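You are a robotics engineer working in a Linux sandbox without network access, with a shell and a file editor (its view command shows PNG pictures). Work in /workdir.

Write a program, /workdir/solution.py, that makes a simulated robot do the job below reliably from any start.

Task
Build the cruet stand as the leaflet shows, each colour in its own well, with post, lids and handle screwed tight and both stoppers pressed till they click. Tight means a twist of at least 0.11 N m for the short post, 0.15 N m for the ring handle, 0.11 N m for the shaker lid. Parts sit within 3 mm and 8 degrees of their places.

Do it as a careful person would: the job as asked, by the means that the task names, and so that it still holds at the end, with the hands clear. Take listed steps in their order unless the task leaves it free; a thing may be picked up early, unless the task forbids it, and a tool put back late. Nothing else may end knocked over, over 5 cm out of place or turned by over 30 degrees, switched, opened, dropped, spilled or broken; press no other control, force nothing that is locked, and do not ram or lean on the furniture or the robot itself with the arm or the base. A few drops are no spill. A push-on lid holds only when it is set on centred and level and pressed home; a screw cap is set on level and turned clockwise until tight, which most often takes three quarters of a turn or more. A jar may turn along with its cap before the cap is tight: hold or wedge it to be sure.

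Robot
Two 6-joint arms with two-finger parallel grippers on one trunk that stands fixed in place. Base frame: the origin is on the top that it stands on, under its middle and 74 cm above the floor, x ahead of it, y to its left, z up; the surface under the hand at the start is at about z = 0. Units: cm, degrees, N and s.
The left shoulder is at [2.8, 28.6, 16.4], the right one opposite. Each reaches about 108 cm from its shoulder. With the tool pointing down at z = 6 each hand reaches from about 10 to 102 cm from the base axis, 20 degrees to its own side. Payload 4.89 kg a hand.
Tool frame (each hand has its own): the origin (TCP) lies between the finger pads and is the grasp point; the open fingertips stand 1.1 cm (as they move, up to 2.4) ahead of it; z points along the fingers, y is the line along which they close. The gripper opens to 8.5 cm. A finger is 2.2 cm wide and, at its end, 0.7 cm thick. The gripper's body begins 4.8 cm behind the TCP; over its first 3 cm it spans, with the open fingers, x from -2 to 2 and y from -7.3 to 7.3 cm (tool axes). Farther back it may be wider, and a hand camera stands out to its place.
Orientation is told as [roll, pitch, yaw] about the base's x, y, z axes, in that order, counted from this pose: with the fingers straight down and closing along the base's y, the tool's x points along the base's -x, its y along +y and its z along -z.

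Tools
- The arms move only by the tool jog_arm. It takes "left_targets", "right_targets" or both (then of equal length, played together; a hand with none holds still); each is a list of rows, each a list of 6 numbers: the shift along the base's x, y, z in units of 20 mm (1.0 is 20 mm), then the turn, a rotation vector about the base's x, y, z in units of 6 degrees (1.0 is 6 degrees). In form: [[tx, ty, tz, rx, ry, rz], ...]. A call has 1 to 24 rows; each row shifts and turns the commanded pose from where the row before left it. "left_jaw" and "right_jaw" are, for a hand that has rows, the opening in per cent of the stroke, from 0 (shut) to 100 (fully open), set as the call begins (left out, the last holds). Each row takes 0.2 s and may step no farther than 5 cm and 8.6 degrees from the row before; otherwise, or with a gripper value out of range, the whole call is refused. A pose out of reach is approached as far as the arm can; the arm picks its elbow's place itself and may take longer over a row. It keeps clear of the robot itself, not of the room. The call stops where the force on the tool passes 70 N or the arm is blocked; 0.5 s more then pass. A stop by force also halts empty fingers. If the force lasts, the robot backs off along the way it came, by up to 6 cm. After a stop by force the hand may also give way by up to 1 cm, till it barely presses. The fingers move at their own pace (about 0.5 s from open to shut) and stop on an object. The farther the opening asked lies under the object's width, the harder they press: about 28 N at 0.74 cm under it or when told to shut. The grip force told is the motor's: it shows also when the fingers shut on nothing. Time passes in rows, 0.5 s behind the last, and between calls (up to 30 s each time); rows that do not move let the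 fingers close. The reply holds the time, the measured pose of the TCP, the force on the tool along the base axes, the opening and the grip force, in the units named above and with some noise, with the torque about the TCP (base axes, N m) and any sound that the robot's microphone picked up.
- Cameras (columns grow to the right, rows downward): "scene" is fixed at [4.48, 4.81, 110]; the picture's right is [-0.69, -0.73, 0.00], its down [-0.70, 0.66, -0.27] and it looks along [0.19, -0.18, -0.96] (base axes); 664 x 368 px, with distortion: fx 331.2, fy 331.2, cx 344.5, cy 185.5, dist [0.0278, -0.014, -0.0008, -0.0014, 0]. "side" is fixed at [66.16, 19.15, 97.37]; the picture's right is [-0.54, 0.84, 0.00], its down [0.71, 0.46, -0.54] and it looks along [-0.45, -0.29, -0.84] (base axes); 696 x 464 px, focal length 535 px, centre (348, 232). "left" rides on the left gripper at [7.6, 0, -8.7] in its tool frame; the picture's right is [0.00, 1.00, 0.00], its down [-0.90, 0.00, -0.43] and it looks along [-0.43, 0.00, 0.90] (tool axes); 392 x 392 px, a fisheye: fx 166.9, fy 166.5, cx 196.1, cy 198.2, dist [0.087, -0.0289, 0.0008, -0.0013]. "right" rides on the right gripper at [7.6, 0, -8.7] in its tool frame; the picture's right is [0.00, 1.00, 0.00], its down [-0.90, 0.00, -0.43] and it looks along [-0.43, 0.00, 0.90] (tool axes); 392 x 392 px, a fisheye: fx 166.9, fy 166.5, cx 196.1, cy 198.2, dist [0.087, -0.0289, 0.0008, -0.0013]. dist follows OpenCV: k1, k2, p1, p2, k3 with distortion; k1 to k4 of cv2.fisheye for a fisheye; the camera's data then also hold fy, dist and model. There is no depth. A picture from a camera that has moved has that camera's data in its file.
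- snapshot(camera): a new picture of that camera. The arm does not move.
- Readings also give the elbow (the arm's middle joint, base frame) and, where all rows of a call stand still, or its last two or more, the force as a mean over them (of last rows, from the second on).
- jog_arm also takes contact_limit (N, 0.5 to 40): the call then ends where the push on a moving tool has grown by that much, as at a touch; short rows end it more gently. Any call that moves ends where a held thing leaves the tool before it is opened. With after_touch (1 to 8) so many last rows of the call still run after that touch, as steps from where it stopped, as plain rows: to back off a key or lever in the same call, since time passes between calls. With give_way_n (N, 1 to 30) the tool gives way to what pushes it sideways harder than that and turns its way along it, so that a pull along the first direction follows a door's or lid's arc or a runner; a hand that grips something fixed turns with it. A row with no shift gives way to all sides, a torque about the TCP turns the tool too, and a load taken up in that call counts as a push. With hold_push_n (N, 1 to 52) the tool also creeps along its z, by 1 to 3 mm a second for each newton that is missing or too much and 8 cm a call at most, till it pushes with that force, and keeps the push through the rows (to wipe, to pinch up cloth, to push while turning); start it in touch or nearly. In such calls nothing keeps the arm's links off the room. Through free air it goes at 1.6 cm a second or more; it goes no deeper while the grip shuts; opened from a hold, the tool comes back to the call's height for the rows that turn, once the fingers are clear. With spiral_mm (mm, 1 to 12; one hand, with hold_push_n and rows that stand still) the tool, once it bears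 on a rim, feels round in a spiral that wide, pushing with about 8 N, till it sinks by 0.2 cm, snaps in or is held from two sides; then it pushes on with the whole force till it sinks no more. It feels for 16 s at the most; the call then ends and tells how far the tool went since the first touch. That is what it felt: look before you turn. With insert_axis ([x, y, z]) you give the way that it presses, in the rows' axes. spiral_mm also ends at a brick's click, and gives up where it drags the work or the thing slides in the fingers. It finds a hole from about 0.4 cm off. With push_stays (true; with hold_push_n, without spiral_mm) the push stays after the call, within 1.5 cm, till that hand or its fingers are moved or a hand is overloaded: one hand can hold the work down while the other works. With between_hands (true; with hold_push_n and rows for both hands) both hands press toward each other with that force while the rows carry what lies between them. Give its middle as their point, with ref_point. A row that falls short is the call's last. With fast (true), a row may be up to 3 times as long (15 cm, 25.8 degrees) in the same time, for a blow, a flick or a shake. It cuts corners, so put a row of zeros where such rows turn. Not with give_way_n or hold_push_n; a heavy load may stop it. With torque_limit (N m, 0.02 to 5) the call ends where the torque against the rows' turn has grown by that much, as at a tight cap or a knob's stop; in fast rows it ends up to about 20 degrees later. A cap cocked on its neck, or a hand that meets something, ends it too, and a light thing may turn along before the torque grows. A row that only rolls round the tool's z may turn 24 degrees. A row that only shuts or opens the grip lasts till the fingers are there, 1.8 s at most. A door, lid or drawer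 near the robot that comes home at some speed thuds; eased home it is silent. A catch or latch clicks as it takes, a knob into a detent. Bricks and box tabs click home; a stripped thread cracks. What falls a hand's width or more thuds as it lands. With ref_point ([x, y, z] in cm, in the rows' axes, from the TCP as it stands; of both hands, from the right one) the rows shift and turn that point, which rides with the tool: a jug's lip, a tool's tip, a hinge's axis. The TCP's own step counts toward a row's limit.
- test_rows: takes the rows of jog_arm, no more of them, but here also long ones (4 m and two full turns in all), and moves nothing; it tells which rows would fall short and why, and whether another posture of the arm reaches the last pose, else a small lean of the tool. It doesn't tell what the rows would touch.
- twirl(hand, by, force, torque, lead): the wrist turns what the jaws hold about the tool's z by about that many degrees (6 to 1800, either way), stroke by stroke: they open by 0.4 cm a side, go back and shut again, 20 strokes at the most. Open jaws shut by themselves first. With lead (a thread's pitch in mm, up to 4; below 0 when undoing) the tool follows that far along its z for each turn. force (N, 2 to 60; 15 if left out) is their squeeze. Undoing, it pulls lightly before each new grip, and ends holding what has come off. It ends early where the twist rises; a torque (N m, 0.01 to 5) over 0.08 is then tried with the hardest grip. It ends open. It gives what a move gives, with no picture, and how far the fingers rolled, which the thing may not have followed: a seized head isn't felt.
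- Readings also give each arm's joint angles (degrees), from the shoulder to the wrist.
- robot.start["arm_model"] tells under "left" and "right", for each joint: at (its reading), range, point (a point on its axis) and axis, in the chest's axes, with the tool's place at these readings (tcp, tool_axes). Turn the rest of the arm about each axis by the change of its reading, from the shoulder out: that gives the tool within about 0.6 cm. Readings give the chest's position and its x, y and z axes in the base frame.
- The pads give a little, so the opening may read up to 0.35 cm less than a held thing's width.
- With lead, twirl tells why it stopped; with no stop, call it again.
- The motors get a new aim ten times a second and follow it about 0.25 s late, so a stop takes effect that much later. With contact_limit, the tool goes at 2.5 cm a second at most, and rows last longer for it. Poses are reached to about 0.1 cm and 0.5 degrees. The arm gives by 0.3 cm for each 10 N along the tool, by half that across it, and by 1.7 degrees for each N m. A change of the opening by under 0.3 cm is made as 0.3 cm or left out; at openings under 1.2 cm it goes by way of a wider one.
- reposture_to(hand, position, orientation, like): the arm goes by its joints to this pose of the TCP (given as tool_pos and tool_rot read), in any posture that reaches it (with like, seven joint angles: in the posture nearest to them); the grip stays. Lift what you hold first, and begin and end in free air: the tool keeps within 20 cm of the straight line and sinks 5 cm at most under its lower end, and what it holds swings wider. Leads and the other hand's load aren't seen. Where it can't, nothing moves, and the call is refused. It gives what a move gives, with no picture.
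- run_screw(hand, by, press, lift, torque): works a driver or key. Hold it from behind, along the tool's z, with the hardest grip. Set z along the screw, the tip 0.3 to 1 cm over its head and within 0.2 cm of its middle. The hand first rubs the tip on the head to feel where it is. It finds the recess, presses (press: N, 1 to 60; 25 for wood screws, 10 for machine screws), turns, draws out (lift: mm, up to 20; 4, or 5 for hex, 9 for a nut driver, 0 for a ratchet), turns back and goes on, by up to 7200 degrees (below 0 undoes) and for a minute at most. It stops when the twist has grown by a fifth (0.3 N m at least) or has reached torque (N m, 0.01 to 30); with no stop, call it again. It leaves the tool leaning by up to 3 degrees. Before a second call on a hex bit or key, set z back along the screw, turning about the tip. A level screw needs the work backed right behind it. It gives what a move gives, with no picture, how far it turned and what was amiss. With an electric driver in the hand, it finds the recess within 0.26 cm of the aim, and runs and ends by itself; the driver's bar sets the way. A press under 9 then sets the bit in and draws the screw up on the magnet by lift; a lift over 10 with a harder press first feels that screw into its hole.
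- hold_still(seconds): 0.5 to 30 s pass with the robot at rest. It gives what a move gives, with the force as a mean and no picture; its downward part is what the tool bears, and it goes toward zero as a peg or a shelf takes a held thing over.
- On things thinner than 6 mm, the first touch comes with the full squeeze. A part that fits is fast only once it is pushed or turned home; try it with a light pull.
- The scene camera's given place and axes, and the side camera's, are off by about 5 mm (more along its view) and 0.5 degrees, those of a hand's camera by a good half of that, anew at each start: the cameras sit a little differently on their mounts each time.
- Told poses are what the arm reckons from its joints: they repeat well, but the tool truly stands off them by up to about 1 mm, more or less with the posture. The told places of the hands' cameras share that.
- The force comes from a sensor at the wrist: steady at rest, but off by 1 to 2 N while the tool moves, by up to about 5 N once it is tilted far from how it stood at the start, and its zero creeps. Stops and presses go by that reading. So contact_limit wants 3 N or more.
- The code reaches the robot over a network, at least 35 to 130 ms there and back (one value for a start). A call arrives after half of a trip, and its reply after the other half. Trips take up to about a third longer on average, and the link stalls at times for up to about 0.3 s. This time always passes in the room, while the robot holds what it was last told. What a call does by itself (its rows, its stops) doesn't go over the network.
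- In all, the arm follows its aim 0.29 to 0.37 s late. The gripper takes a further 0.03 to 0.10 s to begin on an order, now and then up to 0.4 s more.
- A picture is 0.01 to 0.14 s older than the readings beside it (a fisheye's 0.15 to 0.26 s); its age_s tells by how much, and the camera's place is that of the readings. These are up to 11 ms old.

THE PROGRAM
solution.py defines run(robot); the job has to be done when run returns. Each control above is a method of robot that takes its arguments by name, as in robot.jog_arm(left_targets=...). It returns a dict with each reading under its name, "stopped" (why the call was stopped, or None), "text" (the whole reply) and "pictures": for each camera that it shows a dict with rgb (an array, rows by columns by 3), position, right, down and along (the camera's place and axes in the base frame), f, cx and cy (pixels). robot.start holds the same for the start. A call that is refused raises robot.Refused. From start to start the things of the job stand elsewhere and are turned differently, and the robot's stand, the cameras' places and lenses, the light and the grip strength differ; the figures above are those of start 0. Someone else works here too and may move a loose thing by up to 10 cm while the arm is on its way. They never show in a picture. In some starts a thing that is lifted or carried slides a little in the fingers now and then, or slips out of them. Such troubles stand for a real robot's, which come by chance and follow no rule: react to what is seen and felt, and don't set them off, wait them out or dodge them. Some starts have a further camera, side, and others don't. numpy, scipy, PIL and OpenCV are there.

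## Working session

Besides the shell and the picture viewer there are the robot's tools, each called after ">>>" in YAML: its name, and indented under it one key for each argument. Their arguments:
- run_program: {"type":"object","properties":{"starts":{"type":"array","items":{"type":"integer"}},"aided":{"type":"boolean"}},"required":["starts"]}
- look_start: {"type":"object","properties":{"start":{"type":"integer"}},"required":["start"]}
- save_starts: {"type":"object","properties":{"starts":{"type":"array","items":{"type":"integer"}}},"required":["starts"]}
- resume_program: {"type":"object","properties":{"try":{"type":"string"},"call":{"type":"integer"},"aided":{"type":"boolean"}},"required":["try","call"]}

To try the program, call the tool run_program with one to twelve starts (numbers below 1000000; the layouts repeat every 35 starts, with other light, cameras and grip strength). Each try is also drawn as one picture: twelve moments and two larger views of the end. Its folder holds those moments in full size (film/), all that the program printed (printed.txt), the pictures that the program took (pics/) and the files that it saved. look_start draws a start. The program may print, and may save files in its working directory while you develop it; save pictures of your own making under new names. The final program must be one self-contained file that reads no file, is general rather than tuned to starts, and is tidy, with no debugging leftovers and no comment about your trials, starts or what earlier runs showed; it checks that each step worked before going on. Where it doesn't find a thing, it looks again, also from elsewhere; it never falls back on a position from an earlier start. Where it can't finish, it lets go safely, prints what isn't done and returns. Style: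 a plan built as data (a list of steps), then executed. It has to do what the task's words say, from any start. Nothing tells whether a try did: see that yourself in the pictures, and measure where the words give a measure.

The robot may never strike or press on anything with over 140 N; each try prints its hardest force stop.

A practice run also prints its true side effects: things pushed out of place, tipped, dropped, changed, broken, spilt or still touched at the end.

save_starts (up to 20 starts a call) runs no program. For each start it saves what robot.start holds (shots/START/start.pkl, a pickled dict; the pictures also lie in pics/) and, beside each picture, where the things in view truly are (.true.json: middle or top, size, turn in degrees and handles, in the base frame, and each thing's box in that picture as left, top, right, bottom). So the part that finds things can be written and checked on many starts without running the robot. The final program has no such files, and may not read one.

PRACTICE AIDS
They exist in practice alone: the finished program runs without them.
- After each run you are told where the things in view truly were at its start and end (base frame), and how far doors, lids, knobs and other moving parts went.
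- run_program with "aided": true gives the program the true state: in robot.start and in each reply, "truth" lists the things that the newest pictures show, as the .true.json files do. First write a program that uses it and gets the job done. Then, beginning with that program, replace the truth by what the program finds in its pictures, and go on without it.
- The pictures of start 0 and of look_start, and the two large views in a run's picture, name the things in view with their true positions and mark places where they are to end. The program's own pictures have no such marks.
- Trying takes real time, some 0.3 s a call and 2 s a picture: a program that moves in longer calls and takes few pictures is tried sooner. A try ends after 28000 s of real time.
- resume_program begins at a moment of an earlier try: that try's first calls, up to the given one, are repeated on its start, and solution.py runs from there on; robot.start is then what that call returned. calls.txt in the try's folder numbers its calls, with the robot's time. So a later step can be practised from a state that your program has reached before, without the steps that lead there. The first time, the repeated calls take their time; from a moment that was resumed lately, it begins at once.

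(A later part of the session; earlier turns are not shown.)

```bash
cd /workdir && cat src/00_head.py src/10_geometry.py src/20_robot.py src/30_parts.py
```

```text
"""Builds the cruet stand: finds the parts with the hand cameras, then works through PLAN."""

import itertools
from dataclasses import dataclass, replace

import cv2
import numpy as np
from scipy import ndimage, optimize
from scipy.spatial.transform import Rotation
# ----------------------------------------------------------------------------- geometry

UP = np.array([0.0, 0.0, 1.0])
DOWN = np.diag([-1.0, 1.0, -1.0])
YAWS = np.arange(0.0, 360, 15)


def heading(deg):
    """Level unit vector(s) at an angle from the base's x."""
    a = np.radians(deg)
    return np.stack([np.cos(a), np.sin(a), np.zeros_like(a)], -1)


def bearing(v):
    return float(np.degrees(np.arctan2(v[1], v[0])))


def wrap(deg, period=360.0):
    return (deg + period / 2) % period - period / 2


def turn(axis, deg):
    return Rotation.from_rotvec(np.asarray(axis, float) * deg, degrees=True).as_matrix()


def tool_axes(yaw, tilt=0.0):
    """Tool axes with the wrist leaning by `tilt` toward `yaw`; the camera is on the far side."""
    return turn(UP, yaw) @ turn([0, 1, 0], tilt) @ DOWN


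def at_height(p, z):
    return np.array([p[0], p[1], z], float)


def ramp(x, low, high):
    return np.clip((x - low) / (high - low), 0, 1)


def unit(v):
    return v / np.linalg.norm(v, axis=-1, keepdims=True)


class Pose:
    """A place and three axes (the columns of R)."""

    def __init__(self, p, R=None):
        self.p = np.array(p, float)
        self.R = np.eye(3) if R is None else np.array(R, float)

    def __matmul__(self, other):
        return Pose(self.p + self.R @ other.p, self.R @ other.R)

    def __call__(self, points):
        return np.asarray(points, float) @ self.R.T + self.p

    def inverse(self):
        return Pose(-self.R.T @ self.p, self.R.T)

    def shifted(self, d):
        return Pose(self.p + d, self.R)

    def turned(self, axis, deg, about=None):
        T, c = turn(axis, deg), self.p if about is None else about
        return Pose(c + T @ (self.p - c), T @ self.R)

    def step_to(self, other):
        """Shift (cm) and rotation vector (degrees) that lead to the other pose."""
        return other.p - self.p, Rotation.from_matrix(other.R @ self.R.T).as_rotvec(degrees=True)

    def distance(self, other):
        """A measure in cm in which six degrees count as one."""
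        return np.linalg.norm(self.p - other.p) + 6.75 * np.linalg.norm(self.R - other.R)

    def line_to(self, other, cm, deg):
        d, w = self.step_to(other)
        n = max(1, int(np.ceil(max(np.linalg.norm(d) / cm, np.linalg.norm(w) / deg))))
        return [Pose(self.p + d * k / n, turn(w, k / n) @ self.R) for k in range(1, n + 1)]

    @property
    def yaw(self):
        return bearing(self.R[:, 0])


class Solid:
    """A box (three half sizes) or a cylinder along z (radius, half length)."""

    def __init__(self, pose, half, colour='grey'):
        self.pose, self.half, self.colour = pose, np.array(half, float), colour

    def moved(self, pose):
        return Solid(pose @ self.pose, self.half, self.colour)

    @property
    def area(self):
        """Of its largest outline."""
        return 4 * np.prod(np.sort(self.half)[-2:])

    def skin(self, margin):
        """Points on the edges of the solid, grown by a margin."""
        half = self.half + margin
        if len(half) == 2:
            points = heading(np.arange(0.0, 360, 22.5))[:, None] * half[0] + np.linspace(-UP, UP, 2 + int(half[1] / 4)) * half[1]
        else:
            points = np.array(list(itertools.product((-1, -0.5, 0, 0.5, 1), repeat=3))) * half
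        return self.pose(points.reshape(-1, 3))

    def distance(self, points):
        q = np.abs((points - self.pose.p) @ self.pose.R)
        if len(self.half) == 2:
            q = np.stack([np.hypot(q[..., 0], q[..., 1]), q[..., 2]], -1)
        q = q - self.half
        return np.linalg.norm(np.maximum(q, 0), axis=-1) + np.minimum(q.max(-1), 0)


def rod(a, b, radius, colour='grey'):
    a, b = np.array(a, float), np.array(b, float)
    z = unit(b - a)
    x = unit(np.cross([0.6, 0.8, 0.01], z))
    return Solid(Pose((a + b) / 2, np.stack([x, np.cross(z, x), z], 1)), [radius, np.linalg.norm(b - a) / 2], colour)


def box(x, y, z, colour='grey'):
    spans = np.array([x, y, z], float)
    return Solid(Pose(spans.mean(1)), np.ptp(spans, axis=1) / 2, colour)


def beads(a, b, radius, n):
    """n balls (x, y, z, radius) from a to b; a and b may be arrays of points."""
    t = np.linspace(0, 1, n)[:, None]
    p = np.asarray(a, float)[..., None, :] * (1 - t) + np.asarray(b, float)[..., None, :] * t
    return np.concatenate([p, np.full(p.shape[:-1] + (1,), radius)], -1)


def carried(balls, p, R):
    """Balls given in a frame, as they stand for each of many poses of that frame."""
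    centres = np.einsum('nij,kj->nki', R, balls[:, :3]) + p[:, None]
    return np.concatenate([centres, np.broadcast_to(balls[:, 3:], centres.shape[:2] + (1,))], -1)


def clearance(balls, solids):
    """The least gap between the balls (poses x balls x 4) and the solids, for each pose."""
    gap = np.full(len(balls), 10.0)
    centres, radii = balls[..., :3], balls[..., 3]
    low, high = centres.min((0, 1)), centres.max((0, 1))
    for solid in solids:
        if np.linalg.norm(solid.pose.p - np.clip(solid.pose.p, low, high)) < np.linalg.norm(solid.half) + radii.max() + 5:
            gap = np.minimum(gap, (solid.distance(centres) - radii).min(1))
    return gap
# ----------------------------------------------------------------------------- the robot's shape

STROKE = 8.53
CAMERA = np.array([7.6, 0.0, -8.7])
TRUNK = [rod([0, 0, 0], [0, 0, 10], 5.4), box([-11, 7.5], [-3.2, 3.2], [8, 13]), rod([0, 0, 11], [-20, 0, 100], 2.8)]


def fingertip(opening):
    """How far the fingertips stand ahead of the TCP."""
    return float(np.interp(opening, [0, 1.72, 3.44, 5.12, 6.84, STROKE], [2.39, 2.43, 2.34, 2.05, 1.67, 1.07]))


def finger_balls(opening):
    tip, pad, balls = fingertip(opening), opening / 2, []
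    for s in (-1, 1):
        for x in (-0.78, 0, 0.78):
            balls.append(beads([x, s * (pad + 0.37), tip - 0.35], [x, s * (pad + 0.45), tip - 1.6], 0.38, 3))
        for x in (-0.6, 0.6):
            balls.append(beads([x, s * (pad + 0.6), tip - 2.3], [x, s * (pad + 0.8), tip - 3.4], 0.6, 2))
        balls.append(beads([0, s * (pad + 0.7), tip - 1.1], [0, s * (pad + 1.0), tip - 3.2], 0.6, 3))
    return np.concatenate(balls)


def palm_balls(opening):
    """The fingers' links, the gripper's body and the camera."""
    tip, pad, balls = fingertip(opening), opening / 2, []
    knuckle = np.interp(opening, [0, STROKE / 2, STROKE], [-6.3, -7.3, -8.7])
    for s in (-1, 1):
        joint = [0, s * (pad + 2.5), tip - 5.1]
        balls.append(beads([0, s * (pad + 1.5), tip - 4.5], joint, 1.1, 2))
        balls.append(beads(joint, [0, s * 5.9, knuckle], 1.15, 4)[1:])
        for x in (-1.2, 1.2):
            balls.append(beads([x, s * (pad + 0.8), tip - 4.3], [x, s * 1.3, -7.0], 0.85, 4))
    balls.append(beads([0, 0, -8.8], [0, 0, -14.0], 4.2, 3))
    balls.append(beads([4.0, 0, -13.0], [6.5, 0, -11.5], 1.6, 2))
    balls.append(beads([8.0, -0.8, -9.9], [8.0, 0.8, -9.9], 2.4, 2))
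    return np.concatenate(balls)


class Kinematics:
    """One arm with the elbow up. The left arm is worked out as the mirror image of a right one."""

    def __init__(self, model, chest):
        point, axis = np.array(model['point']), np.array(model['axis'])
        self.mirror = np.array([1.0, -np.sign(point[0, 1]), 1.0])
        self.base = point[0] + chest

        def across(i, j):
            return np.linalg.norm(np.cross(point[j] - point[i], axis[1]))

        self.upper, self.fore = across(1, 3), across(3, 4)
        self.side = abs((point[5] - point[0]) @ axis[1])
        self.link = abs((point[6] - point[5]) @ axis[5])
        self.length = abs((np.array(model['tcp']) - point[5]) @ axis[6])
        self.low, self.high = np.delete(np.array(model['range']), 2, axis=0).T

    @staticmethod
    def _plane(psi):
        zero = np.zeros_like(psi)
        return np.stack([np.cos(psi), np.sin(psi), zero], -1), np.stack([-np.sin(psi), np.cos(psi), zero], -1)

    def joints(self, p, R):
        """Joint angles (degrees) for many poses; NaN where a pose is out of reach."""
        x, z = R[:, :, 0] * self.mirror, R[:, :, 2] * self.mirror
        wrist = (p - self.base) * self.mirror - self.length * z
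        with np.errstate(invalid='ignore'):
            psi = np.arctan2(wrist[:, 1], wrist[:, 0]) - np.arcsin(self.side / np.hypot(wrist[:, 0], wrist[:, 1]))
            out, lateral = self._plane(psi)
            slope = np.arctan2((z * out).sum(1), z[:, 2]) % (2 * np.pi) - np.pi / 2
            r = (wrist * out).sum(1) - self.link * np.sin(slope)
            h = wrist[:, 2] - self.link * np.cos(slope)
            elbow = np.arccos((r * r + h * h - self.upper ** 2 - self.fore ** 2) / (2 * self.upper * self.fore))
        lift = np.arctan2(r, h) - np.arctan2(self.fore * np.sin(elbow), self.upper + self.fore * np.cos(elbow))
        back = -(np.sin(slope)[:, None] * out + np.cos(slope)[:, None] * UP)
        roll = np.arctan2((np.cross(back, x) * z).sum(1), (back * x).sum(1))
        swing = np.arccos(np.clip((z * lateral).sum(1), -1, 1))
        return np.degrees(np.stack([psi, lift, elbow, lift + elbow + np.pi / 2 - slope, swing, roll], 1))

    def chain(self, q):
        """Tool places, tool axes and the links' balls for many sets of joint angles."""
        psi, lift, elbow, bend, swing, roll = np.radians(q).T
        out, lateral = self._plane(psi)

        def along(angle):
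            return np.sin(angle)[:, None] * out + np.cos(angle)[:, None] * UP

        slope = lift + elbow + np.pi / 2 - bend
        d = along(slope)
        z = np.cos(swing)[:, None] * lateral + np.sin(swing)[:, None] * along(slope + np.pi / 2)
        x = -np.cos(roll)[:, None] * d - np.sin(roll)[:, None] * np.cross(z, d)
        e = self.upper * along(lift)
        w1 = e + self.fore * along(lift + elbow)
        w2 = w1 + self.side * lateral
        w3 = w2 + self.link * d
        balls = np.concatenate([
            beads(5 * lateral, 15.5 * lateral, 6.1, 4),
            beads(13.8 * lateral + 0.15 * e, 13.8 * lateral + 0.85 * e, 5.4, 7),
            beads(e + 15 * lateral, e, 6.4, 4),
            beads(e + 0.15 * (w1 - e), w1, 4.6, 8),
            beads(w1 - 2 * lateral, w2, 4.4, 5),
            beads(w2 - 2.5 * d, w3, 4.4, 4),
            beads(w3 - 2.5 * z, w3 + 8 * z, 4.4, 4)], 1)
        balls[..., :3] = balls[..., :3] * self.mirror + self.base
        x, z = x * self.mirror, z * self.mirror
        return w3 * self.mirror + self.base + self.length * z, np.stack([x, np.cross(z, x), z], 2), balls

    def slack(self, q):
        """Degrees left to the nearest end of a joint's range, or to the wrist's dead point."""
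        room = np.minimum(q - self.low, self.high - q).min(1)
        return np.nan_to_num(np.minimum(room, np.minimum(q[:, 4], 180 - q[:, 4]) - 15), nan=-99.0)
# ----------------------------------------------------------------------------- the parts

def drum(radius, low, high, colour='grey'):
    return Solid(Pose([0, 0, (low + high) / 2]), [radius, (high - low) / 2], colour)


def slab(length, width, low, high, colour='grey'):
    return box([-length / 2, length / 2], [-width / 2, width / 2], [low, high], colour)


@dataclass
class Grip:
    pose: Pose              # of the tool, in the part's frame
    width: float
    play: float = 1.3       # how much wider the fingers come down
    cost: float = 0.0
    erects: bool = True     # the part can be stood upright in this grip

    @property
    def opening(self):
        return self.width + self.play


@dataclass
class Kind:
    """A part's shape in its own frame: z up as it is fitted, the origin under its middle."""
    solids: list
    width: float = 0.0      # between the pads, gripped from above
    tips: float = 0.0       # where the fingertips are then
    top: float = 0.0        # the upper end of what the pads may take in a slanted grip
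    rolls: bool = False     # it is round and may lie on its side
    other_tops: tuple = ()  # further choices of `top` on a long part that can't stand
    holes: tuple = ()
    look: tuple = ()        # what is compared with the pictures, if not the solids

    @property
    def height(self):
        return max(s.skin(0)[:, 2].max() for s in self.solids)

    @property
    def axis_height(self):
        """Of the part lying on its side."""
        return max(self.width / 2, 0.5)

    def top_grip(self, yaw):
        return Pose(UP * (self.tips + fingertip(self.width)), tool_axes(yaw))

    def slanted_grip(self, yaw, slant, depth, flip, top=None):
        """The tool leans toward `yaw` by `slant`; a corner of the pads passes the axis by `depth`."""
        R = tool_axes(yaw + 180, -slant) if flip else tool_axes(yaw, slant)
        sin, cos = np.sin(np.radians(slant)), np.cos(np.radians(slant))
        z = max((top or self.top) - depth * cos / sin, 0.3 + 2.2 * sin)
        tip = UP * (z - 1.1 * sin) - heading(yaw) * (depth - 1.1 * cos)
        return Pose(tip - R[:, 2] * fingertip(self.width), R)

    def end_grip(self, lean, side):
        """Of the lying part, by its two ends."""
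        R = turn(UP, lean) @ np.array([[side, 0, 0], [0, 0, -1], [0, side, 0]])
        sin, cos, above = abs(np.sin(np.radians(lean))), np.cos(np.radians(lean)), min(self.axis_height - 0.25, 1.0)
        inset = min(above / (sin + cos), 1.1) if lean else 1.1
        tip = UP * self.height / 2 + R[:, 2] * (above - inset * sin) / cos - R[:, 0] * np.sign(R[1, 0]) * (inset - 1.1)
        return Pose(tip - R[:, 2] * fingertip(self.height), R)

    def grips(self, upright):
        """Every way to take the part just to move it."""
        found, flips = [], (False, True)
        if upright:
            found += [Grip(self.top_grip(yaw), self.width) for yaw in YAWS]
            found += [Grip(self.slanted_grip(yaw, slant, 1.3, flip), self.width, cost=0.008 * slant)
                      for yaw in YAWS for slant in (25, 45, 60) for flip in flips]
        else:
            depth = min(self.axis_height - 0.25, 1.3)
            for top, slant, flip in itertools.product([self.top, *self.other_tops], (30, 45, 60, 70, 90, 115, 135), flips):
                erects = slant <= 70 and not self.other_tops
                cost = 0.008 * abs(slant - (50 if erects else 90)) + 0.2 * (top != self.top)
                found.append(Grip(self.slanted_grip(90, slant, depth, flip, top), self.width, cost=cost, erects=erects))
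            found += [Grip(self.end_grip(lean, side), self.height, cost=0.4 + 0.008 * abs(lean), erects=False)
                      for lean in (0, 25, -25, 45, -45) for side in (1, -1) if self.height < STROKE - 1.2]
        return found + [replace(grip, play=0.7, cost=grip.cost + 0.7) for grip in found]


def shaker(colour):
    return Kind([drum(1.7, 0, 6.0, colour), drum(1.3, 6.0, 7.0, colour)], 3.4, 4.5, 5.4, True)


def cruet(colour):
    return Kind([drum(2.5, 0, 7.6, colour), drum(1.9, 7.6, 9.0, colour), drum(1.25, 9.0, 11.8, colour)],
                5.0, 5.6, 6.8, True)


# Where the leaflet puts each vessel, in the frame of the foot: x, y and the radius of the plate's hole.
WELLS = {'cup': (0.0, 4.1, 1.48), 'pepper': (3.18, -3.58, 1.78), 'salt': (-3.18, -3.58, 1.78),
         'vinegar': (5.28, 2.2, 2.58), 'oil': (-5.28, 2.2, 2.58)}
FOOT_TOP, WELL_FLOOR, PLATE_SEAT, PLATE_TOP, STUD_TOP = 2.0, 1.2, 4.6, 4.9, 7.4
LENGTH, WIDTH, CORNER = 17.6, 12.4, 1.0
RING_HEIGHT, RING_RADIUS = 12.0, 1.9
RING = [[RING_RADIUS * np.sin(a), 0, RING_HEIGHT + RING_RADIUS * np.cos(a)] for a in np.linspace(0, 2 * np.pi, 11)]

LEAFLET = Kind([Solid(Pose([7.7, 0, 12.9], turn([0, 1, 0], 30)), [0.6, 22.0, 15.6]),
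                box([4, 21], [-22, 22], [0, 6]), box([12, 21], [-22, 22], [0, 20])],
               look=(box([0, 5], [-21, 21], [0, 0.1], 'white'), box([-2.5, 0], [-24, 24], [0, 0.1], 'mat'),
                     box([0, 3], [21.5, 24], [0, 0.1], 'mat'), box([0, 3], [-24, -21.5], [0, 0.1], 'mat')))
FOOT = Kind([slab(LENGTH, WIDTH, 0, FOOT_TOP, 'wood'), drum(0.3, FOOT_TOP, 3.2)])
BLOCK = Kind([slab(16.0, 5.6, 0, 2.4, 'wood')])
PLATE = Kind([slab(LENGTH, WIDTH, 0, 0.3), drum(1.0, 0.3, 1.8)], 2.0, 0.55, 1.8, holes=tuple(WELLS.values()))
POST = Kind([drum(0.9, 0, 2.6), drum(0.3, 2.6, 5.4)], 1.75, 0.6, 2.55, True)
CUP = Kind([drum(1.4, 0, 6.2, 'blue')], 2.8, 4.4, 5.2, True)
LID = Kind([drum(1.64, 0, 1.7)], 3.28, 0.3, 1.3)
STOPPER = Kind([drum(0.68, 0, 1.3, 'wood'), drum(1.25, 1.3, 3.3, 'white')], 2.5, 1.55, 3.2, True)
HANDLE = Kind([drum(0.65, 0, 2.2), drum(0.32, 2.2, RING_HEIGHT - RING_RADIUS)]
              + [rod(a, b, 0.34) for a, b in zip(RING, RING[1:])], 0.68, 10.1, 7.0, True, (4.8, 9.4))

# Large things come first: they are looked for in this order.
KINDS = {'leaflet': LEAFLET, 'foot': FOOT, 'block': BLOCK, 'plate': PLATE, 'vinegar': cruet('red'),
         'oil': cruet('yellow'), 'cup': CUP, 'pepper': shaker('black'), 'salt': shaker('white'), 'handle': HANDLE,
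         'lid 1': LID, 'lid 2': LID, 'stopper 1': STOPPER, 'stopper 2': STOPPER, 'post': POST}


def on_side(place, yaw):
    """The pose of a part that lies with its top toward `yaw`, its own y pointing up."""
    z = heading(yaw)
    return Pose(place, np.stack([np.cross(UP, z), UP, z], 1))


class Thing:
    def __init__(self, name):
        self.name, self.kind = name, KINDS[name]
        self.pose = None        # in the base frame; None while it is unknown or in a hand
        self.last = None        # where it was when it went missing
        self.fitted = False     # it is part of the stand

    @property
    def upright(self):
        return self.pose.R[2, 2] > 0.7

    @property
    def top(self):
        return max(s.skin(0)[:, 2].max() for s in self.solids())

    def solids(self):
        return [] if self.pose is None else [s.moved(self.pose) for s in self.kind.solids]

    def balls(self):
        """Balls that cover the part, in its own frame."""
        balls = []
        for s in self.kind.solids:
            if len(s.half) == 2:
                r, h = s.half
                reach = max(h - r / 2, 0)
                balls.append(beads(s.pose(-UP * reach), s.pose(UP * reach), r * 1.1, 1 + int(2 * reach / max(r, 1))))
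            else:
                for y in (-1, 0, 1):
                    balls.append(beads(s.pose(s.half * [-1, y, 0]), s.pose(s.half * [1, y, 0]), 1.0, 7))
        return np.concatenate(balls)
```

```bash
cd /workdir && cat src/40_vision.py src/45_edges.py
```

```text
# ----------------------------------------------------------------------------- reading the pictures

def blur(image, sigma):
    return cv2.GaussianBlur(image, (0, 0), sigma).reshape(image.shape)


def against_mat(rgb):
    """Log red/green, log blue/green and log brightness of each pixel, less those of the green mat round it."""
    light = np.log(rgb.astype(np.float32) + 10)
    tint = np.dstack([blur(light[..., c] - light[..., 1], 0.6) for c in (0, 2)] + [light[..., 1]])
    green = (tint[..., 0] < -0.03) & (tint[..., 0] + tint[..., 1] < -0.14) & (tint[..., 1] > -0.5) & (tint[..., 2] > 4)
    mat = whole = np.median(tint[green], 0) if green.sum() > 500 else np.float32([-0.13, -0.22, 5.1])
    for tolerance in (0.12, 0.07):
        off = tint - mat
        bare = ((np.hypot(off[..., 0], off[..., 1]) < tolerance) & (np.abs(off[..., 2]) < 0.55)).astype(np.float32)[..., None]
        mat = (blur(tint * bare, 9) + 0.02 * whole) / (blur(bare, 9) + 0.02)
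    return tint - mat


def colour_maps(tint):
    """For each colour of the parts: 1 where a pixel has it, 0 on the mat, about a half on anything else."""
    red, blue, light = np.moveaxis(tint, 2, 0)
    hue, strength = np.degrees(np.arctan2(blue, red)), np.hypot(red, blue)
    foreign = np.clip(ramp(strength, 0.02, 0.14) + ramp(light, 0.15, 0.5) + ramp(-light, 0.3, 0.8), 0, 1)
    coloured, dark = ramp(strength, 0.04, 0.08), ramp(-light, 0.15, 0.5)
    grey = np.maximum(ramp(hue, 0, 25) * ramp(-hue, -88, -70) * ramp(-strength, -0.45, -0.33), 1 - coloured)
    warm = ramp(-hue, -25, -5) * ramp(hue, -58, -45) * coloured
    deep = warm * ramp(red - 0.4 * light, 0.38, 0.55)
    shares = {'grey': grey, 'white': grey * (1 - dark), 'wood': warm * (1 - 0.5 * deep), 'red': deep,
              'yellow': ramp(-hue, 42, 55) * coloured, 'blue': ramp(hue, 62, 76) * coloured}
    maps = {name: foreign * (0.5 + 0.5 * share) for name, share in shares.items()}
    return {**maps, 'black': np.maximum(0.5 * foreign, dark * ramp(-strength, -0.35, -0.25)), 'mat': 1 - foreign}


class View:
    """One picture of a hand's fisheye camera."""

    def __init__(self, picture, mount, balls, solids):
        """`mount` corrects the camera's told place; the balls and solids (the robot) block the sight."""
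        self.told = Pose(picture['position'], np.stack([picture[k] for k in ('right', 'down', 'along')], 1))
        self.camera = self.told @ mount
        self.focus, self.centre = np.array([picture['f'], picture['fy']]), np.array([picture['cx'], picture['cy']])
        self.lens = np.r_[picture['dist'][::-1], 1]
        self.tint = against_mat(picture['rgb'])
        self.maps = colour_maps(self.tint)
        self.shape = self.tint.shape[:2]
        self.shadows = {}

        offset = (np.indices(self.shape)[::-1].transpose(1, 2, 0) - self.centre) / self.focus
        radius, angles = np.linalg.norm(offset, axis=2) + 1e-9, np.linspace(0, 1.3, 200)
        angle = np.interp(radius, angles * np.polyval(self.lens, angles ** 2), angles)
        self.rays = np.dstack([offset * (np.sin(angle) / radius)[..., None], np.cos(angle)]) @ self.camera.R.T
        robot = self.behind_balls(balls) | self.behind(solids, 0.8)
        robot |= ndimage.binary_dilation(ndimage.binary_dilation(robot, iterations=6, mask=self.tint[..., 2] < -0.6))
        self.free = ndimage.binary_opening((radius * self.focus[0] < self.shape[0] / 2 - 8) & ~robot, iterations=3)

    def pixels(self, points, camera=None):
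        camera = camera or self.camera
        local = (points - camera.p) @ camera.R
        across = np.hypot(local[..., 0], local[..., 1]) + 1e-9
        angle = np.minimum(np.arctan2(across, local[..., 2]), 1.5)
        return local[..., :2] * (angle * np.polyval(self.lens, angle ** 2) / across)[..., None] * self.focus + self.centre

    def sample(self, image, points):
        """The image at a two-dimensional array of points in the room."""
        return cv2.remap(image.astype(np.float32), self.pixels(points).astype(np.float32), None, cv2.INTER_LINEAR)

    def worth(self, points):
        """The weight of this view at these points: high from near by and from straight above."""
        offset = self.camera.p - points
        return (40 * offset[..., 2] / (offset ** 2).sum(-1)) ** 2

    def behind_balls(self, balls):
        offset = balls[:, :3] - self.camera.p
        reach = (offset ** 2).sum(1) - balls[:, 3] ** 2
        offset = offset[reach > 0] / np.sqrt(reach[reach > 0])[:, None]
        hit = (self.rays[::2, ::2].astype(np.float32) @ offset.T.astype(np.float32)).max(2) > 1
        return cv2.dilate(cv2.resize(hit.astype(np.uint8), self.shape[::-1], interpolation=cv2.INTER_NEAREST), np.ones((5, 5))) > 0

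    def behind(self, solids, margin):
        mask = np.zeros(self.shape, np.uint8)
        for solid in solids:
            points = solid.skin(margin)
            points = points[unit(points - self.camera.p) @ self.camera.R[:, 2] > 0.1]
            if len(points) > 2:
                cv2.fillConvexPoly(mask, cv2.convexHull(np.round(self.pixels(points) * 8).astype(np.int32)), 1, shift=3)
        return mask > 0

    def clear_of(self, things):
        """The pixels that show neither the robot nor any of these things."""
        clear = self.free.copy()
        for thing in things:
            if thing.pose is not None:
                if thing.pose not in self.shadows:
                    self.shadows[thing.pose] = self.behind(thing.solids(), 0.01 * np.linalg.norm(thing.pose.p - self.camera.p))
                clear &= ~self.shadows[thing.pose]
        return clear

    def keep_to(self, outline):
        """Gives up the pixels that look past the table's convex outline."""
        ground = self.camera.p[:2] + self.rays[..., :2] * (self.camera.p[2] / np.maximum(-self.rays[..., 2:], 0.01))
        self.free &= inside(outline, ground) > 0.7


def inside(outline, points):
    """How deep the points lie within a convex outline that runs counter-clockwise."""
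    sides = unit(np.roll(outline, -1, 0) - outline)
    normals = np.stack([-sides[:, 1], sides[:, 0]], 1)
    return (points[..., :2] @ normals.T - (outline * normals).sum(1)).min(-1)


def circle(x, y, radius, z, step=15.0):
    return heading(np.arange(0.0, 360, step)) * radius + [x, y, z]


def plane(centre, radius, step, z):
    """A square of points, with x along the columns and y along the rows."""
    ticks = np.arange(-int(radius / step), int(radius / step) + 1) * step
    x, y = np.meshgrid(centre[0] + ticks, centre[1] + ticks)
    return np.dstack([x, y, np.full_like(x, z)])


def fuse(views, masks, colour, points):
    """How well each point is seen at all (0 to 1), and that times the mean of a colour's map over the views."""
    total = np.zeros(points.shape[:2] + (2,), np.float32)
    for view, mask in zip(views, masks):
        total += view.sample(np.dstack([mask, view.maps[colour] * mask]), points) * view.worth(points)[..., None]
    return np.moveaxis(total / (total[..., :1] + 0.08), 2, 0)


def table_outline(views):
    points = plane([35, 0], 90, 1.0, 0)
    seen, mat = fuse(views, [v.free for v in views], 'mat', points)
    bare = ndimage.binary_opening((mat > 0.7 * seen) & (seen > 0.25), iterations=2)
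    labels, _ = ndimage.label(ndimage.binary_dilation(bare, iterations=2))
    sizes = np.bincount(labels[bare], minlength=1)
    hull = cv2.convexHull(points[bare & (sizes[labels] > 0.1 * sizes.max())][:, :2].astype(np.float32), clockwise=False)
    return cv2.approxPolyDP(hull, 0.5, True)[:, 0].astype(float)


class Figure:
    """A part resting in one way, to be matched against views by its silhouette."""

    def __init__(self, kind, rest):
        solids = sorted((s.moved(rest) for s in kind.look or kind.solids), key=lambda s: round(s.pose.p[2], 1))
        skin = np.concatenate([s.skin(0) for s in solids])
        lying = abs(rest.R[2, 2]) < 0.7
        self.middle = (skin.min(0) + skin.max(0)) / 2 if lying else at_height(rest.p, solids[0].pose.p[2])
        self.rest = rest.shifted(-self.middle)
        self.patches = [(s.colour, s.skin(0) - self.middle) for s in solids]
        self.patches += [('mat', self.rest(circle(x, y, r, 0.2))) for x, y, r in kind.holes]
        self.colours = sorted({s.colour for s in solids})
        self.radius = np.linalg.norm((skin - self.middle)[:, :2], axis=1).max()
        self.round = kind.width > 0 and not (lying or kind.holes)

    def silhouettes(self, eye, yaws, step):
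        """Yaws x rows x columns x colours: the part as an eye sees it on the level of its middle."""
        turns, outlines = Rotation.from_euler('z', np.c_[yaws], degrees=True).as_matrix(), []
        for _, points in self.patches:
            points = points @ turns.transpose(0, 2, 1)
            outlines.append((eye + (points - eye) * eye[2] / np.maximum(eye[2] - points[..., 2:], eye[2] / 3))[..., :2] / step)
        softness = 0.003 * np.linalg.norm(eye) / step + 0.4
        pad = int(max(np.abs(o).max() for o in outlines) + 2 * softness + 1)
        side = 2 * pad + 1
        drawn, labels = np.zeros((len(yaws), 4 * side, 4 * side), np.uint8), {c: k + 1 for k, c in enumerate(self.colours)}
        for (colour, _), outline in zip(self.patches, outlines):
            for image, corners in zip(drawn, np.round(((outline + pad) * 4 + 1.5) * 16).astype(np.int32)):
                cv2.fillConvexPoly(image, cv2.convexHull(corners), labels.get(colour, 0), shift=4)
        strips = [cv2.resize(np.float32(np.concatenate(drawn) == k), None, fx=0.25, fy=0.25, interpolation=cv2.INTER_AREA)
                  for k in labels.values()]
        return blur(np.dstack(strips), softness).reshape(len(yaws), side, side, -1)

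    def gains(self, view, mask, centre, reach, step, yaws):
        """Over rows, columns and yaws: the gain in this view, the most it could be, and that if nothing were hidden."""
        drawn = self.silhouettes(view.camera.p - centre, yaws, step)
        side, square = drawn.shape[1], drawn.sum(3) ** 2
        layers = np.dstack([mask] + [view.maps[colour] * mask for colour in self.colours])
        layers = view.sample(layers, plane(centre, (int(reach / step) + side / 2) * step, step, centre[2]))
        windows = np.lib.stride_tricks.sliding_window_view(layers, (side, side), (0, 1))
        most = np.tensordot(windows[:, :, 0], square, ((2, 3), (1, 2)))
        found = np.tensordot(windows[:, :, 1:], drawn, ((2, 3, 4), (3, 1, 2)))
        return np.array([2 * found - most, most, 0 * most + square.sum((1, 2))]) * step ** 2


class Match:
    """A guess at a part's pose that is narrowed down, level by level.

    gain: the area of the right colour that the part explains, less the mat that it would cover;
    quality: the gain as a share of the most it could be; seen: the share of the part that was in sight.
    """

    def __init__(self, figure, centre, reach, yaw=0.0, swing=180.0):
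        self.figure, self.centre, self.reach, self.yaw, self.swing = figure, at_height(centre, figure.middle[2]), reach, yaw, swing
        self.step = max(figure.radius / 16, 0.3)
        self.gain = self.quality = self.seen = 0.0

    @property
    def pose(self):
        return Pose(self.centre, turn(UP, self.yaw)) @ self.figure.rest

    def narrow(self, views, masks):
        figure, step = self.figure, self.step
        near = plane(self.centre, figure.radius, figure.radius / 3, self.centre[2])
        worth = np.array([v.worth(self.centre) * v.sample(v.free, near).mean() for v in views]) + 1e-6
        best = np.argsort(-worth)[:6]
        pitch = min(np.degrees(1.5 * step / figure.radius), 15)
        yaws = [0.0] if figure.round else self.yaw + np.arange(-int(self.swing / pitch), int(self.swing / pitch) + 1) * pitch
        gain, most, whole = sum(figure.gains(views[i], masks[i], self.centre, self.reach, step, yaws) * worth[i] for i in best)
        row, column, k = top = np.unravel_index(gain.argmax(), gain.shape)
        self.centre = self.centre + np.array([column - len(gain) // 2, row - len(gain) // 2, 0]) * step
        self.yaw, self.reach, self.swing, self.step = yaws[k], 2.1 * step, 1.6 * pitch, step / 2
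        self.gain = gain[top] / (worth[best].sum() + 0.05)
        self.quality, self.seen = gain[top] / max(most[top], 1e-3), most[top] / whole[top]


def best_match(views, masks, matches):
    for _ in range(3):
        for match in matches:
            match.narrow(views, masks)
        matches.sort(key=lambda m: -m.gain)
        matches = [m for m in matches if m.gain >= matches[0].gain - 0.3 * abs(matches[0].gain)]
    return matches[0] if matches else None


def resting_ways(kind):
    standing = [] if kind is HANDLE else [Pose([0, 0, 0])]
    return standing + [on_side(UP * kind.axis_height, 0)] * kind.rolls


def guesses(views, masks, kind, centre, reach):
    """Matches that start from the strongest blobs of the part's colour."""
    main = max(kind.look or kind.solids, key=lambda s: s.area)
    size = min(np.sqrt(main.area) / 2, 5.0)
    points = plane(centre, reach, 0.5, min(main.pose.p[2], 2.0))
    colour = blur(fuse(views, masks, main.colour, points)[1], 1.4 * size)
    peaks = (colour == ndimage.maximum_filter(colour, int(4 * size) + 3)) & (colour > max(0.1, 0.25 * colour.max()))
    places = points[peaks][np.argsort(-colour[peaks])][:3 if size > 2 else 8]
    figures = [Figure(kind, rest) for rest in resting_ways(kind)]
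    swing, share = (35, 1.0) if kind is LEAFLET else (180, 1.0 if kind is HANDLE else 0.4)
    return [Match(figure, place, share * figure.radius + 1, 0, swing) for place in places for figure in figures]
# ----------------------------------------------------------------------------- measuring the foot and the plate

def nudged(pose, change):
    """The pose after a small shift (cm) and turn (degrees) in its own frame."""
    return pose @ Pose(change[:3], Rotation.from_rotvec(change[3:6], degrees=True).as_matrix())


class Rim:
    """The upper edges of the foot or the plate, and the channel of the tint in which they stand out."""

    def __init__(self, kind, channel):
        self.channel, self.height = channel, 2 * kind.solids[0].half[2]
        inner = np.array([LENGTH / 2 - CORNER, WIDTH / 2 - CORNER, 0])
        points, normals = [], []
        for angle in range(0, 360, 90):
            out, along = heading(angle), heading(angle + 90)
            for t in np.linspace(-1, 1, 24):
                points.append(inner * (out + along * t) + out * CORNER)
                normals.append(out)
        for x, y, r in kind.holes:
            ring = circle(0, 0, 1, 0, 360 / round(9 * r))
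            points += list(ring * r + [x, y, 0])
            normals += list(-ring)
        self.points, self.normals = np.array(points) + UP * self.height, np.array(normals)

    def sightings(self, view, mask, camera, pose, reach):
        """Edge points of the model, their normals, and the rays (camera frame) on which the picture shows them."""
        facing = ((pose.inverse()(camera.p) - self.points) * self.normals).sum(1) > 0
        points, step = self.points - np.outer(facing, UP) * self.height, 0.04
        offsets = np.arange(-reach - 0.2, reach + 0.21, step)
        lines = view.camera(camera.inverse()(pose(points[:, None] + self.normals[:, None] * offsets[:, None])))
        drop = -ndimage.gaussian_filter1d(view.sample(view.tint[..., self.channel], lines), 3, axis=1, order=1) / step
        k, rows = drop[:, 4:-4].argmax(1) + 4, np.arange(len(points))
        before, peak, after = drop[rows, k - 1], drop[rows, k], drop[rows, k + 1]
        good = (view.sample(mask, lines).min(1) > 0.99) & (peak > 0.12) & (peak >= np.maximum(before, after))
        shift = offsets[k] + step * (after - before) / (4 * peak - 2 * before - 2 * after + 1e-9)
        rays = camera.inverse()(pose(points + self.normals * shift[:, None]))
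        return points[good], self.normals[good], rays[good]

    def fit(self, views, masks, pose, slack=(9, 9, 0, 0, 0, 9), mount=None, reach=0.9):
        """Fits the pose, within its slack, and if a mount is given that too.

        Returns the pose, the mount and how many edge points a view has close to the fitted model, on average.
        """
        spread = np.r_[slack, 0.1, np.array([0.3, 0.3, 0.3, 0.3, 0.3, 0.3]) * (mount is not None)]

        def placed(x):
            x = x * spread
            cameras = [view.camera if mount is None else view.told @ nudged(mount, x[7:]) for view in views]
            return nudged(pose, x), cameras, x[6]

        def misfit(x):
            at, cameras, fringe = placed(x)
            gaps = []
            for camera, (points, normals, rays) in zip(cameras, seen):
                eye = at.inverse() @ camera
                rays = rays @ eye.R.T
                hits = eye.p + rays * ((points[:, 2] - eye.p[2]) / rays[:, 2])[:, None]
                gaps.append((((hits - points) * normals).sum(1) - fringe) / (0.003 * np.linalg.norm(eye.p) + 0.03))
            return np.concatenate(gaps + [x])

        x = np.zeros(13)
        for span in (reach, 0.45, 0.25):
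            at, cameras, _ = placed(x)
            seen = [self.sightings(view, mask, camera, at, span) for view, mask, camera in zip(views, masks, cameras)]
            x = optimize.least_squares(misfit, x, loss='cauchy', f_scale=span * 3, max_nfev=30).x
        close = (np.abs(misfit(x)[:-13]) < 1).sum() / len(views)
        return placed(x)[0], mount and nudged(mount, (x * spread)[7:]), close


FOOT_RIM, PLATE_RIM = Rim(FOOT, 0), Rim(PLATE, 1)


def well_contrast(views, masks, pose):
    """How much darker the wells' rims are than the wood round them, if the foot lies like this."""
    found = []
    for view, mask in zip(views, masks):
        for x, y, r in WELLS.values():
            rings = pose(np.array([circle(x, y, r + d, FOOT_TOP) for d in (0.35, 0.05, -0.05, -0.15, -0.25)]))
            light = view.sample(view.tint[..., 2], rings)
            found += list(np.minimum(light[0] - light[1:].min(0), 0.3)[view.sample(mask, rings).min(0) > 0.99])
    return np.mean(found or [0])
```

```bash
cd /workdir && cat src/50_arm.py src/60_cell.py
```

```text
# ----------------------------------------------------------------------------- moving an arm

LINK_GAP = 2.6          # kept between the arm's links and the things
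PARKED = [np.array([psi, -25, 85, 60, 90, 0.0]) for psi in (-35, -70, 0)]


class Trouble(Exception):
    """Something did not work; the step may be tried again."""


def lowest(balls):
    return (balls[..., 2] - balls[..., 3]).min(-1)


def ball_gap(a, b):
    d = np.linalg.norm(a[..., :, None, :3] - b[..., None, :, :3], axis=-1)
    return (d - a[..., :, None, 3] - b[..., None, :, 3]).min((-1, -2))


class Arm:
    def __init__(self, cell, side):
        start = cell.robot.start
        self.cell, self.side, self.other = cell, side, None
        self.kin = Kinematics(start['arm_model'][side], np.array(start['chest position']))
        self.load = None        # the thing in the fingers
        self.hold = None        # its pose in the tool frame
        self.span = 0.0         # its width between the pads
        self.read(start)
        self.aim = self.pose    # what the arm was last told; rows count from there

    def read(self, reply):
        def value(key):
            return np.array(reply[f'{self.side}_{key}'])

        self.pose = Pose(value('tool_pos'), Rotation.from_euler('xyz', value('tool_rot'), degrees=True).as_matrix() @ DOWN)
        self.q = np.delete(value('joint angles'), 2)
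        self.width, self.force, self.torque = float(value('width')), value('wrist_force'), value('wrist_torque')

    @property
    def load_pose(self):
        return self.pose @ self.hold

    def tool_for(self, load_pose):
        return load_pose @ self.hold.inverse()

    def slid(self, depth):
        """Takes note that the load hangs this much lower than was thought."""
        self.hold = self.pose.inverse() @ self.load_pose.shifted(-UP * depth)

    # -- plain moves

    def rows(self, poses):
        steps = [a.step_to(b) for a, b in zip([self.aim] + poses, poses)]
        return {f'{self.side}_targets': [[*map(float, d / 2), *map(float, w / 6)] for d, w in steps]}

    def jog(self, poses, opening=None, **options):
        """Plays a row for each pose. True if a limit among the options ended them."""
        if opening is not None:
            options[f'{self.side}_jaw'] = float(np.clip(100 * opening / STROKE, 0, 100))
        while poses:
            way, poses = [self.aim] + poses[:24], poses[24:]
            reply = self.cell.call('jog_arm', **self.rows(way[1:]), **options)
            why = reply['stopped'] or 'out of reach' * ('out of reach' in reply['text'])
            self.aim = self.pose if why or 'contact_limit' in options else way[-1]
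            if 'lies on the row' in reply['text']:
                passed = [pose for a, b in zip(way, way[1:]) for pose in a.line_to(b, 0.04, 0.5)]
                self.aim = min(passed, key=self.pose.distance)
            parted = 'left the tool' in why
            if self.load and (parted or self.width < self.span / 2):
                part, part.last = self.load, self.load_pose.p
                self.load = self.hold = None
                raise Trouble(f'the {part.name} has slipped out of the fingers')
            if 'asked' in why:
                return True
            if parted:
                poses = way[min(1 + np.argmin([self.pose.distance(x) for x in way]), len(way) - 1):] + poses
            elif why:
                raise Trouble(f'the {self.side} arm stopped: {why}')
        return False

    def go(self, goal, pace=3.0, rest=0, **options):
        return self.jog(self.aim.line_to(goal, pace, 7.0) + [goal] * rest, **options)

    def shift(self, d, pace=3.0, rest=0, **options):
        return self.go(self.aim.shifted(d), pace, rest, **options)

    def touch(self, depth, force=4.5, pace=0.2):
        return self.shift(-UP * depth, pace, contact_limit=force)

    def descend(self, goal):
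        """Goes over the goal, then straight down to it, heeding any touch on the way."""
        over = Pose(at_height(goal.p, max(goal.p[2], self.aim.p[2])), goal.R)
        if self.aim.distance(over) > 0.3:
            self.go(over, rest=1)
        if self.go(goal, 0.8, contact_limit=6):
            raise Trouble(f'the {self.side} hand met something on its way down')

    def roll(self, deg, pace=22.0, sink=0.0, **options):
        """Turns about the tool's z (clockwise from above), sinking along it meanwhile."""
        z, shares = self.aim.R[:, 2], np.linspace(0, 1, 1 + int(np.ceil(abs(deg) / pace)))[1:]
        return self.jog([self.aim.turned(z, deg * t).shifted(z * sink * t) for t in shares], **options)

    def grip(self, opening):
        self.jog([self.aim] * 2, opening)

    def rest(self):
        self.jog([self.aim] * 2)

    def settle(self, goal):
        """Goes to a pose, and shifts for what the tool's slight lean there does to the load's lower end."""
        self.go(goal, rest=2)
        lean = np.cross(np.radians(self.pose.step_to(goal)[1]), self.load_pose.p - self.pose.p)
        if np.linalg.norm(lean) > 0.03:
            self.shift(lean, rest=1)

    # -- looking ahead

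    def outline(self, q):
        p, R, links = self.kin.chain(np.atleast_2d(q))
        return np.concatenate([links, carried(palm_balls(STROKE / 2), p, R)], 1)

    def room(self, q, opening, beside=None, spare=(), cruising=False):
        """For each set of joint angles, the least free gap in cm; below 0 the posture is not safe.

        `beside` is the other arm's posture. The fingers may touch the things in `spare`.
        """
        room = (self.kin.slack(q) - 3) / 4
        ok = room > -0.5
        if not ok.any():
            return room
        p, R, links = self.kin.chain(q[ok])
        fingers, palm = carried(finger_balls(opening), p, R), carried(palm_balls(opening), p, R)
        beside = self.other.q if beside is None else beside
        solids, other = self.cell.solids(), self.other.outline(beside if beside.ndim == 1 else beside[ok])
        if cruising and self.load:
            balls = self.load.balls()
            balls[:, :3] = self.hold(balls[:, :3])
            palm = np.concatenate([palm, carried(balls, p, R)], 1)
        outer = np.concatenate([links[:, 28:], palm], 1)
        gaps = [room[ok], clearance(fingers, self.cell.solids(spare)) - 0.1, clearance(palm, solids) - 0.4,
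                clearance(links, solids) - LINK_GAP, lowest(palm) - 0.4, lowest(links[:, 28:]) - 2.0,
                clearance(outer, self.cell.pedestals) - 2.0, clearance(links[:, 15:28], self.cell.pedestals) - 2.0,
                ball_gap(np.concatenate([links[:, 11:], palm], 1), other) - 2.5,
                ball_gap(outer, links[:, :11]) - 1.8, ball_gap(palm, links[:, 15:23]) - 1.0]
        if cruising:
            hand = np.concatenate([fingers, palm], 1)
            gaps += [lowest(hand) - self.cell.cruise + 1.0, clearance(hand, solids) - 1.2]
        room[ok] = np.min(gaps, 0)
        return room

    def joints(self, poses):
        return self.kin.joints(np.array([x.p for x in poses]), np.array([x.R for x in poses]))

    def rate(self, ways, opening, **options):
        """The least room along each of several equally long lists of poses, and their joint angles."""
        q = self.joints([pose for way in ways for pose in way])
        room = self.room(q, opening, **options).reshape(len(ways), -1).min(1)
        q = q.reshape(len(ways), -1, 6)
        room[np.abs(np.diff(q, axis=1)).max((1, 2), initial=0) > 100] = -99
        return room, q

    def lifted(self, pose, floor, opening):
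        """The pose, raised if need be till hand and load are above `floor`."""
        balls = [(pose, finger_balls(opening)), (pose, palm_balls(opening))]
        if self.load:
            balls.append((pose @ self.hold, self.load.balls()))
        low = min((frame(b[:, :3])[:, 2] - b[:, 3]).min() for frame, b in balls)
        return pose.shifted(UP * max(0.0, floor - low))

    def rise(self, extra=0.0):
        self.go(self.lifted(Pose(at_height(self.aim.p, self.pose.p[2]), self.aim.R), self.cell.cruise + extra, self.width))

    def crossings(self, start, end, opening, least, thorough):
        """Yields safe ways through the air from one posture to another, as lists of legs."""
        def leg(a, b):
            return np.linspace(a, b, 2 + int(np.abs(a - b).max() / 2))

        def safe(a, b):
            return all(self.room(q, opening, cruising=True).min() >= least for q in (leg(a, b)[::8], leg(a, b)))

        def length(*stops):
            return np.linalg.norm(np.diff([start, *stops, end], axis=0) * [3, 3, 2, 1, 1, 0.5], axis=1).sum()

        middle = (start + end) / 2
        if not thorough:
            for via in (middle, np.r_[middle[0], PARKED[0][1:5], middle[5]], np.r_[middle[0], 5, 70, 75, 90, middle[5]]):
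                if safe(start, via) and safe(via, end):
                    yield [np.concatenate([leg(start, via), leg(via, end)[1:]])]
            return
        low, high = np.minimum(start, end) - [30, 35, 40, 40, 30, 20], np.maximum(start, end) + [30, 15, 20, 30, 30, 20]
        vias = np.random.default_rng(0).uniform(low, high, (300, 6))
        vias = sorted(vias[self.room(vias, opening, cruising=True) > 1.5], key=length)[:50]
        pairs = itertools.product([v for v in vias if safe(start, v)], [v for v in vias if safe(v, end)])
        for a, b in sorted(pairs, key=lambda pair: length(*pair))[:30]:
            if safe(a, b):
                yield [leg(start, a), leg(a, b), leg(b, end)]

    def route(self, goal, opening, then=()):
        """Legs of joint angles to the goal: up, across and down. None if no safe way is found."""
        things = self.cell.things.values()
        least = min(self.room(self.q[None], self.width, spare=things)[0], 0)
        for extra, thorough in [(cm, False) for cm in (0, 4, 10, 18, 28)] + [(0, True), (6, True)]:
            a, b = (self.lifted(x, self.cell.cruise + extra, opening) for x in (self.pose, goal))
            up, down = self.joints([self.pose] + self.pose.line_to(a, 2, 5)), self.joints([b] + b.line_to(goal, 2, 5))
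            if self.room(np.concatenate([up, down]), min(opening, self.width), spare=things).min() >= least - 0.3:
                for across in itertools.islice(self.crossings(up[-1], down[0], opening, least - 0.1, thorough), 3):
                    if self.accepted(np.concatenate(across + [down[-1:]]), then):
                        return [up, *across, down]
        return None

    def poses(self, q):
        return [Pose(p, R) for p, R in zip(*self.kin.chain(q)[:2])]

    def accepted(self, q, then):
        """Asks the controller whether it would follow these joint angles and then the given poses."""
        picks = np.unique(np.linspace(0, len(q) - 2, 22 - len(then)).round().astype(int))
        poses = self.poses(q[[*picks, -1]]) + list(then)
        try:
            return 'short' not in self.cell.robot.test_rows(**self.rows(poses))['text']
        except self.cell.robot.Refused:
            return False

    def follow(self, legs, goal, opening):
        """Drives along legs of joint angles, easing in and out of each."""
        poses = []
        for q in legs:
            fine = self.poses(q)
            cost = [max(np.linalg.norm(d) / 4.4, np.linalg.norm(w) / 7.6)
                    for d, w in (a.step_to(b) for a, b in zip(fine, fine[1:]))]
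            along = np.concatenate([[0], np.cumsum(cost)])
            if along[-1] > 0.01:
                n = int(np.ceil(along[-1] + 1.2))
                pace = np.minimum(1.0, 0.4 + 0.6 * np.minimum(np.arange(n), np.arange(n)[::-1]))
                marks = np.cumsum(pace) / pace.sum() * along[-1]
                poses += self.poses(np.stack([np.interp(marks, along, joint) for joint in q.T], 1))
        self.jog(poses + [goal] * 2, opening)

    def travel(self, goal, opening=None, then=()):
        """Goes to the goal by a safe way; False, with nothing moved, if there is none."""
        legs = self.route(goal, self.width if opening is None else opening, then)
        if legs is None:
            return False
        self.follow(legs, goal, opening)
        return True

    def park(self, posture):
        if np.abs(self.q - posture)[:5].max() > 3 and not self.travel(self.poses(posture[None])[0]):
            raise Trouble(f'the {self.side} arm finds no way out')
# ----------------------------------------------------------------------------- the robot in its room

class Cell:
    """The two arms and what is known about the things round them."""

    def __init__(self, robot):
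        self.robot = robot
        self.things = {name: Thing(name) for name in KINDS}
        self.foot, self.plate = self.things['foot'], self.things['plate']
        self.foot.fitted = True
        self.arms = [Arm(self, 'left'), Arm(self, 'right')]
        self.arms[0].other, self.arms[1].other = self.arms[::-1]
        self.pedestals = [rod(at_height(a.kin.base, 0), a.kin.base + UP * 6, 7.0) for a in self.arms]
        self.outline = None     # of the table
        self.wall = max(66.0, max(a.pose.p[0] for a in self.arms) + 9)
        self.cruise = 13.5      # hands and loads travel above the tallest part
        self.heard = ''

    def call(self, name, **arguments):
        reply = getattr(self.robot, name)(**arguments)
        for arm in self.arms:
            arm.read(reply)
        self.heard += reply['text']
        return reply

    @property
    def stand(self):
        return [thing for thing in self.things.values() if thing.fitted]

    @property
    def missing(self):
        return [t for t in self.things.values() if t.pose is None and all(arm.load is not t for arm in self.arms)]

    def move_stand(self, old, new):
        """Takes note that the piece of the stand that was thought to be at `old` is at `new`."""
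        change = new @ old.inverse()
        for thing in self.stand:
            thing.pose = change @ thing.pose

    def solids(self, without=()):
        solids = TRUNK + [box([self.wall, self.wall + 10], [-150, 150], [0, 150])]
        if self.things['leaflet'].pose is None:
            solids.append(box([44, self.wall], [-45, 45], [0, 27]))
        return solids + [s for thing in self.things.values() if thing not in without for s in thing.solids()]

    def from_shoulders(self, points):
        return np.min([np.linalg.norm((points - arm.kin.base)[..., :2], axis=-1) for arm in self.arms], 0)

    def free_spots(self, part, radius, count=8):
        """Bare places on the table near the stand, with room for the fingers all round."""
        spots = plane([36, 0], 50, 2.0, 0).reshape(-1, 3)
        spots = spots[(inside(self.outline, spots) > radius + 5) & (self.from_shoulders(spots) > 25)]
        gap = clearance(beads(spots, spots + UP * 16, radius, 5), self.solids([part]))
        cost = 12 * np.maximum(0, 6.5 - gap) + 4 * np.maximum(0, 28 - self.from_shoulders(spots))
        cost += 3 * np.maximum(0, 24 - np.linalg.norm(spots, axis=1)) + 0.2 * np.abs(spots[:, 1])
        cost += 0.3 * np.linalg.norm(spots - self.foot.pose.p, axis=1)
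        chosen = []
        for i in np.argsort(cost):
            if gap[i] > 2.5 and len(chosen) < count and all(np.linalg.norm(spots[i] - c) > 7 for c in chosen):
                chosen.append(spots[i])
        return chosen

    def parkings(self, arm):
        """Postures out of the way that this arm can swing to, the one it is in first."""
        def swings_to(posture):
            q = np.linspace(np.r_[arm.q[0], posture[1:]], posture, 25)
            gaps = clearance(arm.kin.chain(q)[2][:, :6], self.solids())
            return gaps.min() >= min(LINK_GAP, gaps[0])

        postures = [p for p in PARKED if swings_to(p)] or [np.r_[arm.q[0], PARKED[0][1:]]]
        return sorted(postures, key=lambda p: np.abs(arm.q - p)[:5].max() > 3)

    def choices(self, ways, opening, spare=(), arms=None, bonus=0.0):
        """Yields (arm, the other arm's posture, index) for the safe ones among lists of tool poses, best first."""
        found = []
        for rank in range(len(PARKED)):
            for arm in arms or self.arms:
                for beside in self.parkings(arm.other)[rank:rank + 1]:
                    room, q = arm.rate(ways, opening, beside=beside, spare=spare)
                    score = np.minimum(room, 1.0) + bonus - 0.3 * rank - 0.002 * np.abs(q[:, :, 5]).max(1)
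                    score -= 0.004 * np.abs(q[:, 0, 2] - 110) + 0.15 * (np.abs(arm.other.q - beside)[:5].max() > 3)
                    found += [(score[i], arm, beside, i) for i in np.nonzero(room > 0)[0]]
            found.sort(key=lambda c: -c[0])
            while found and (found[0][0] > 0.1 or rank == len(PARKED) - 1):
                yield found.pop(0)[1:]
```

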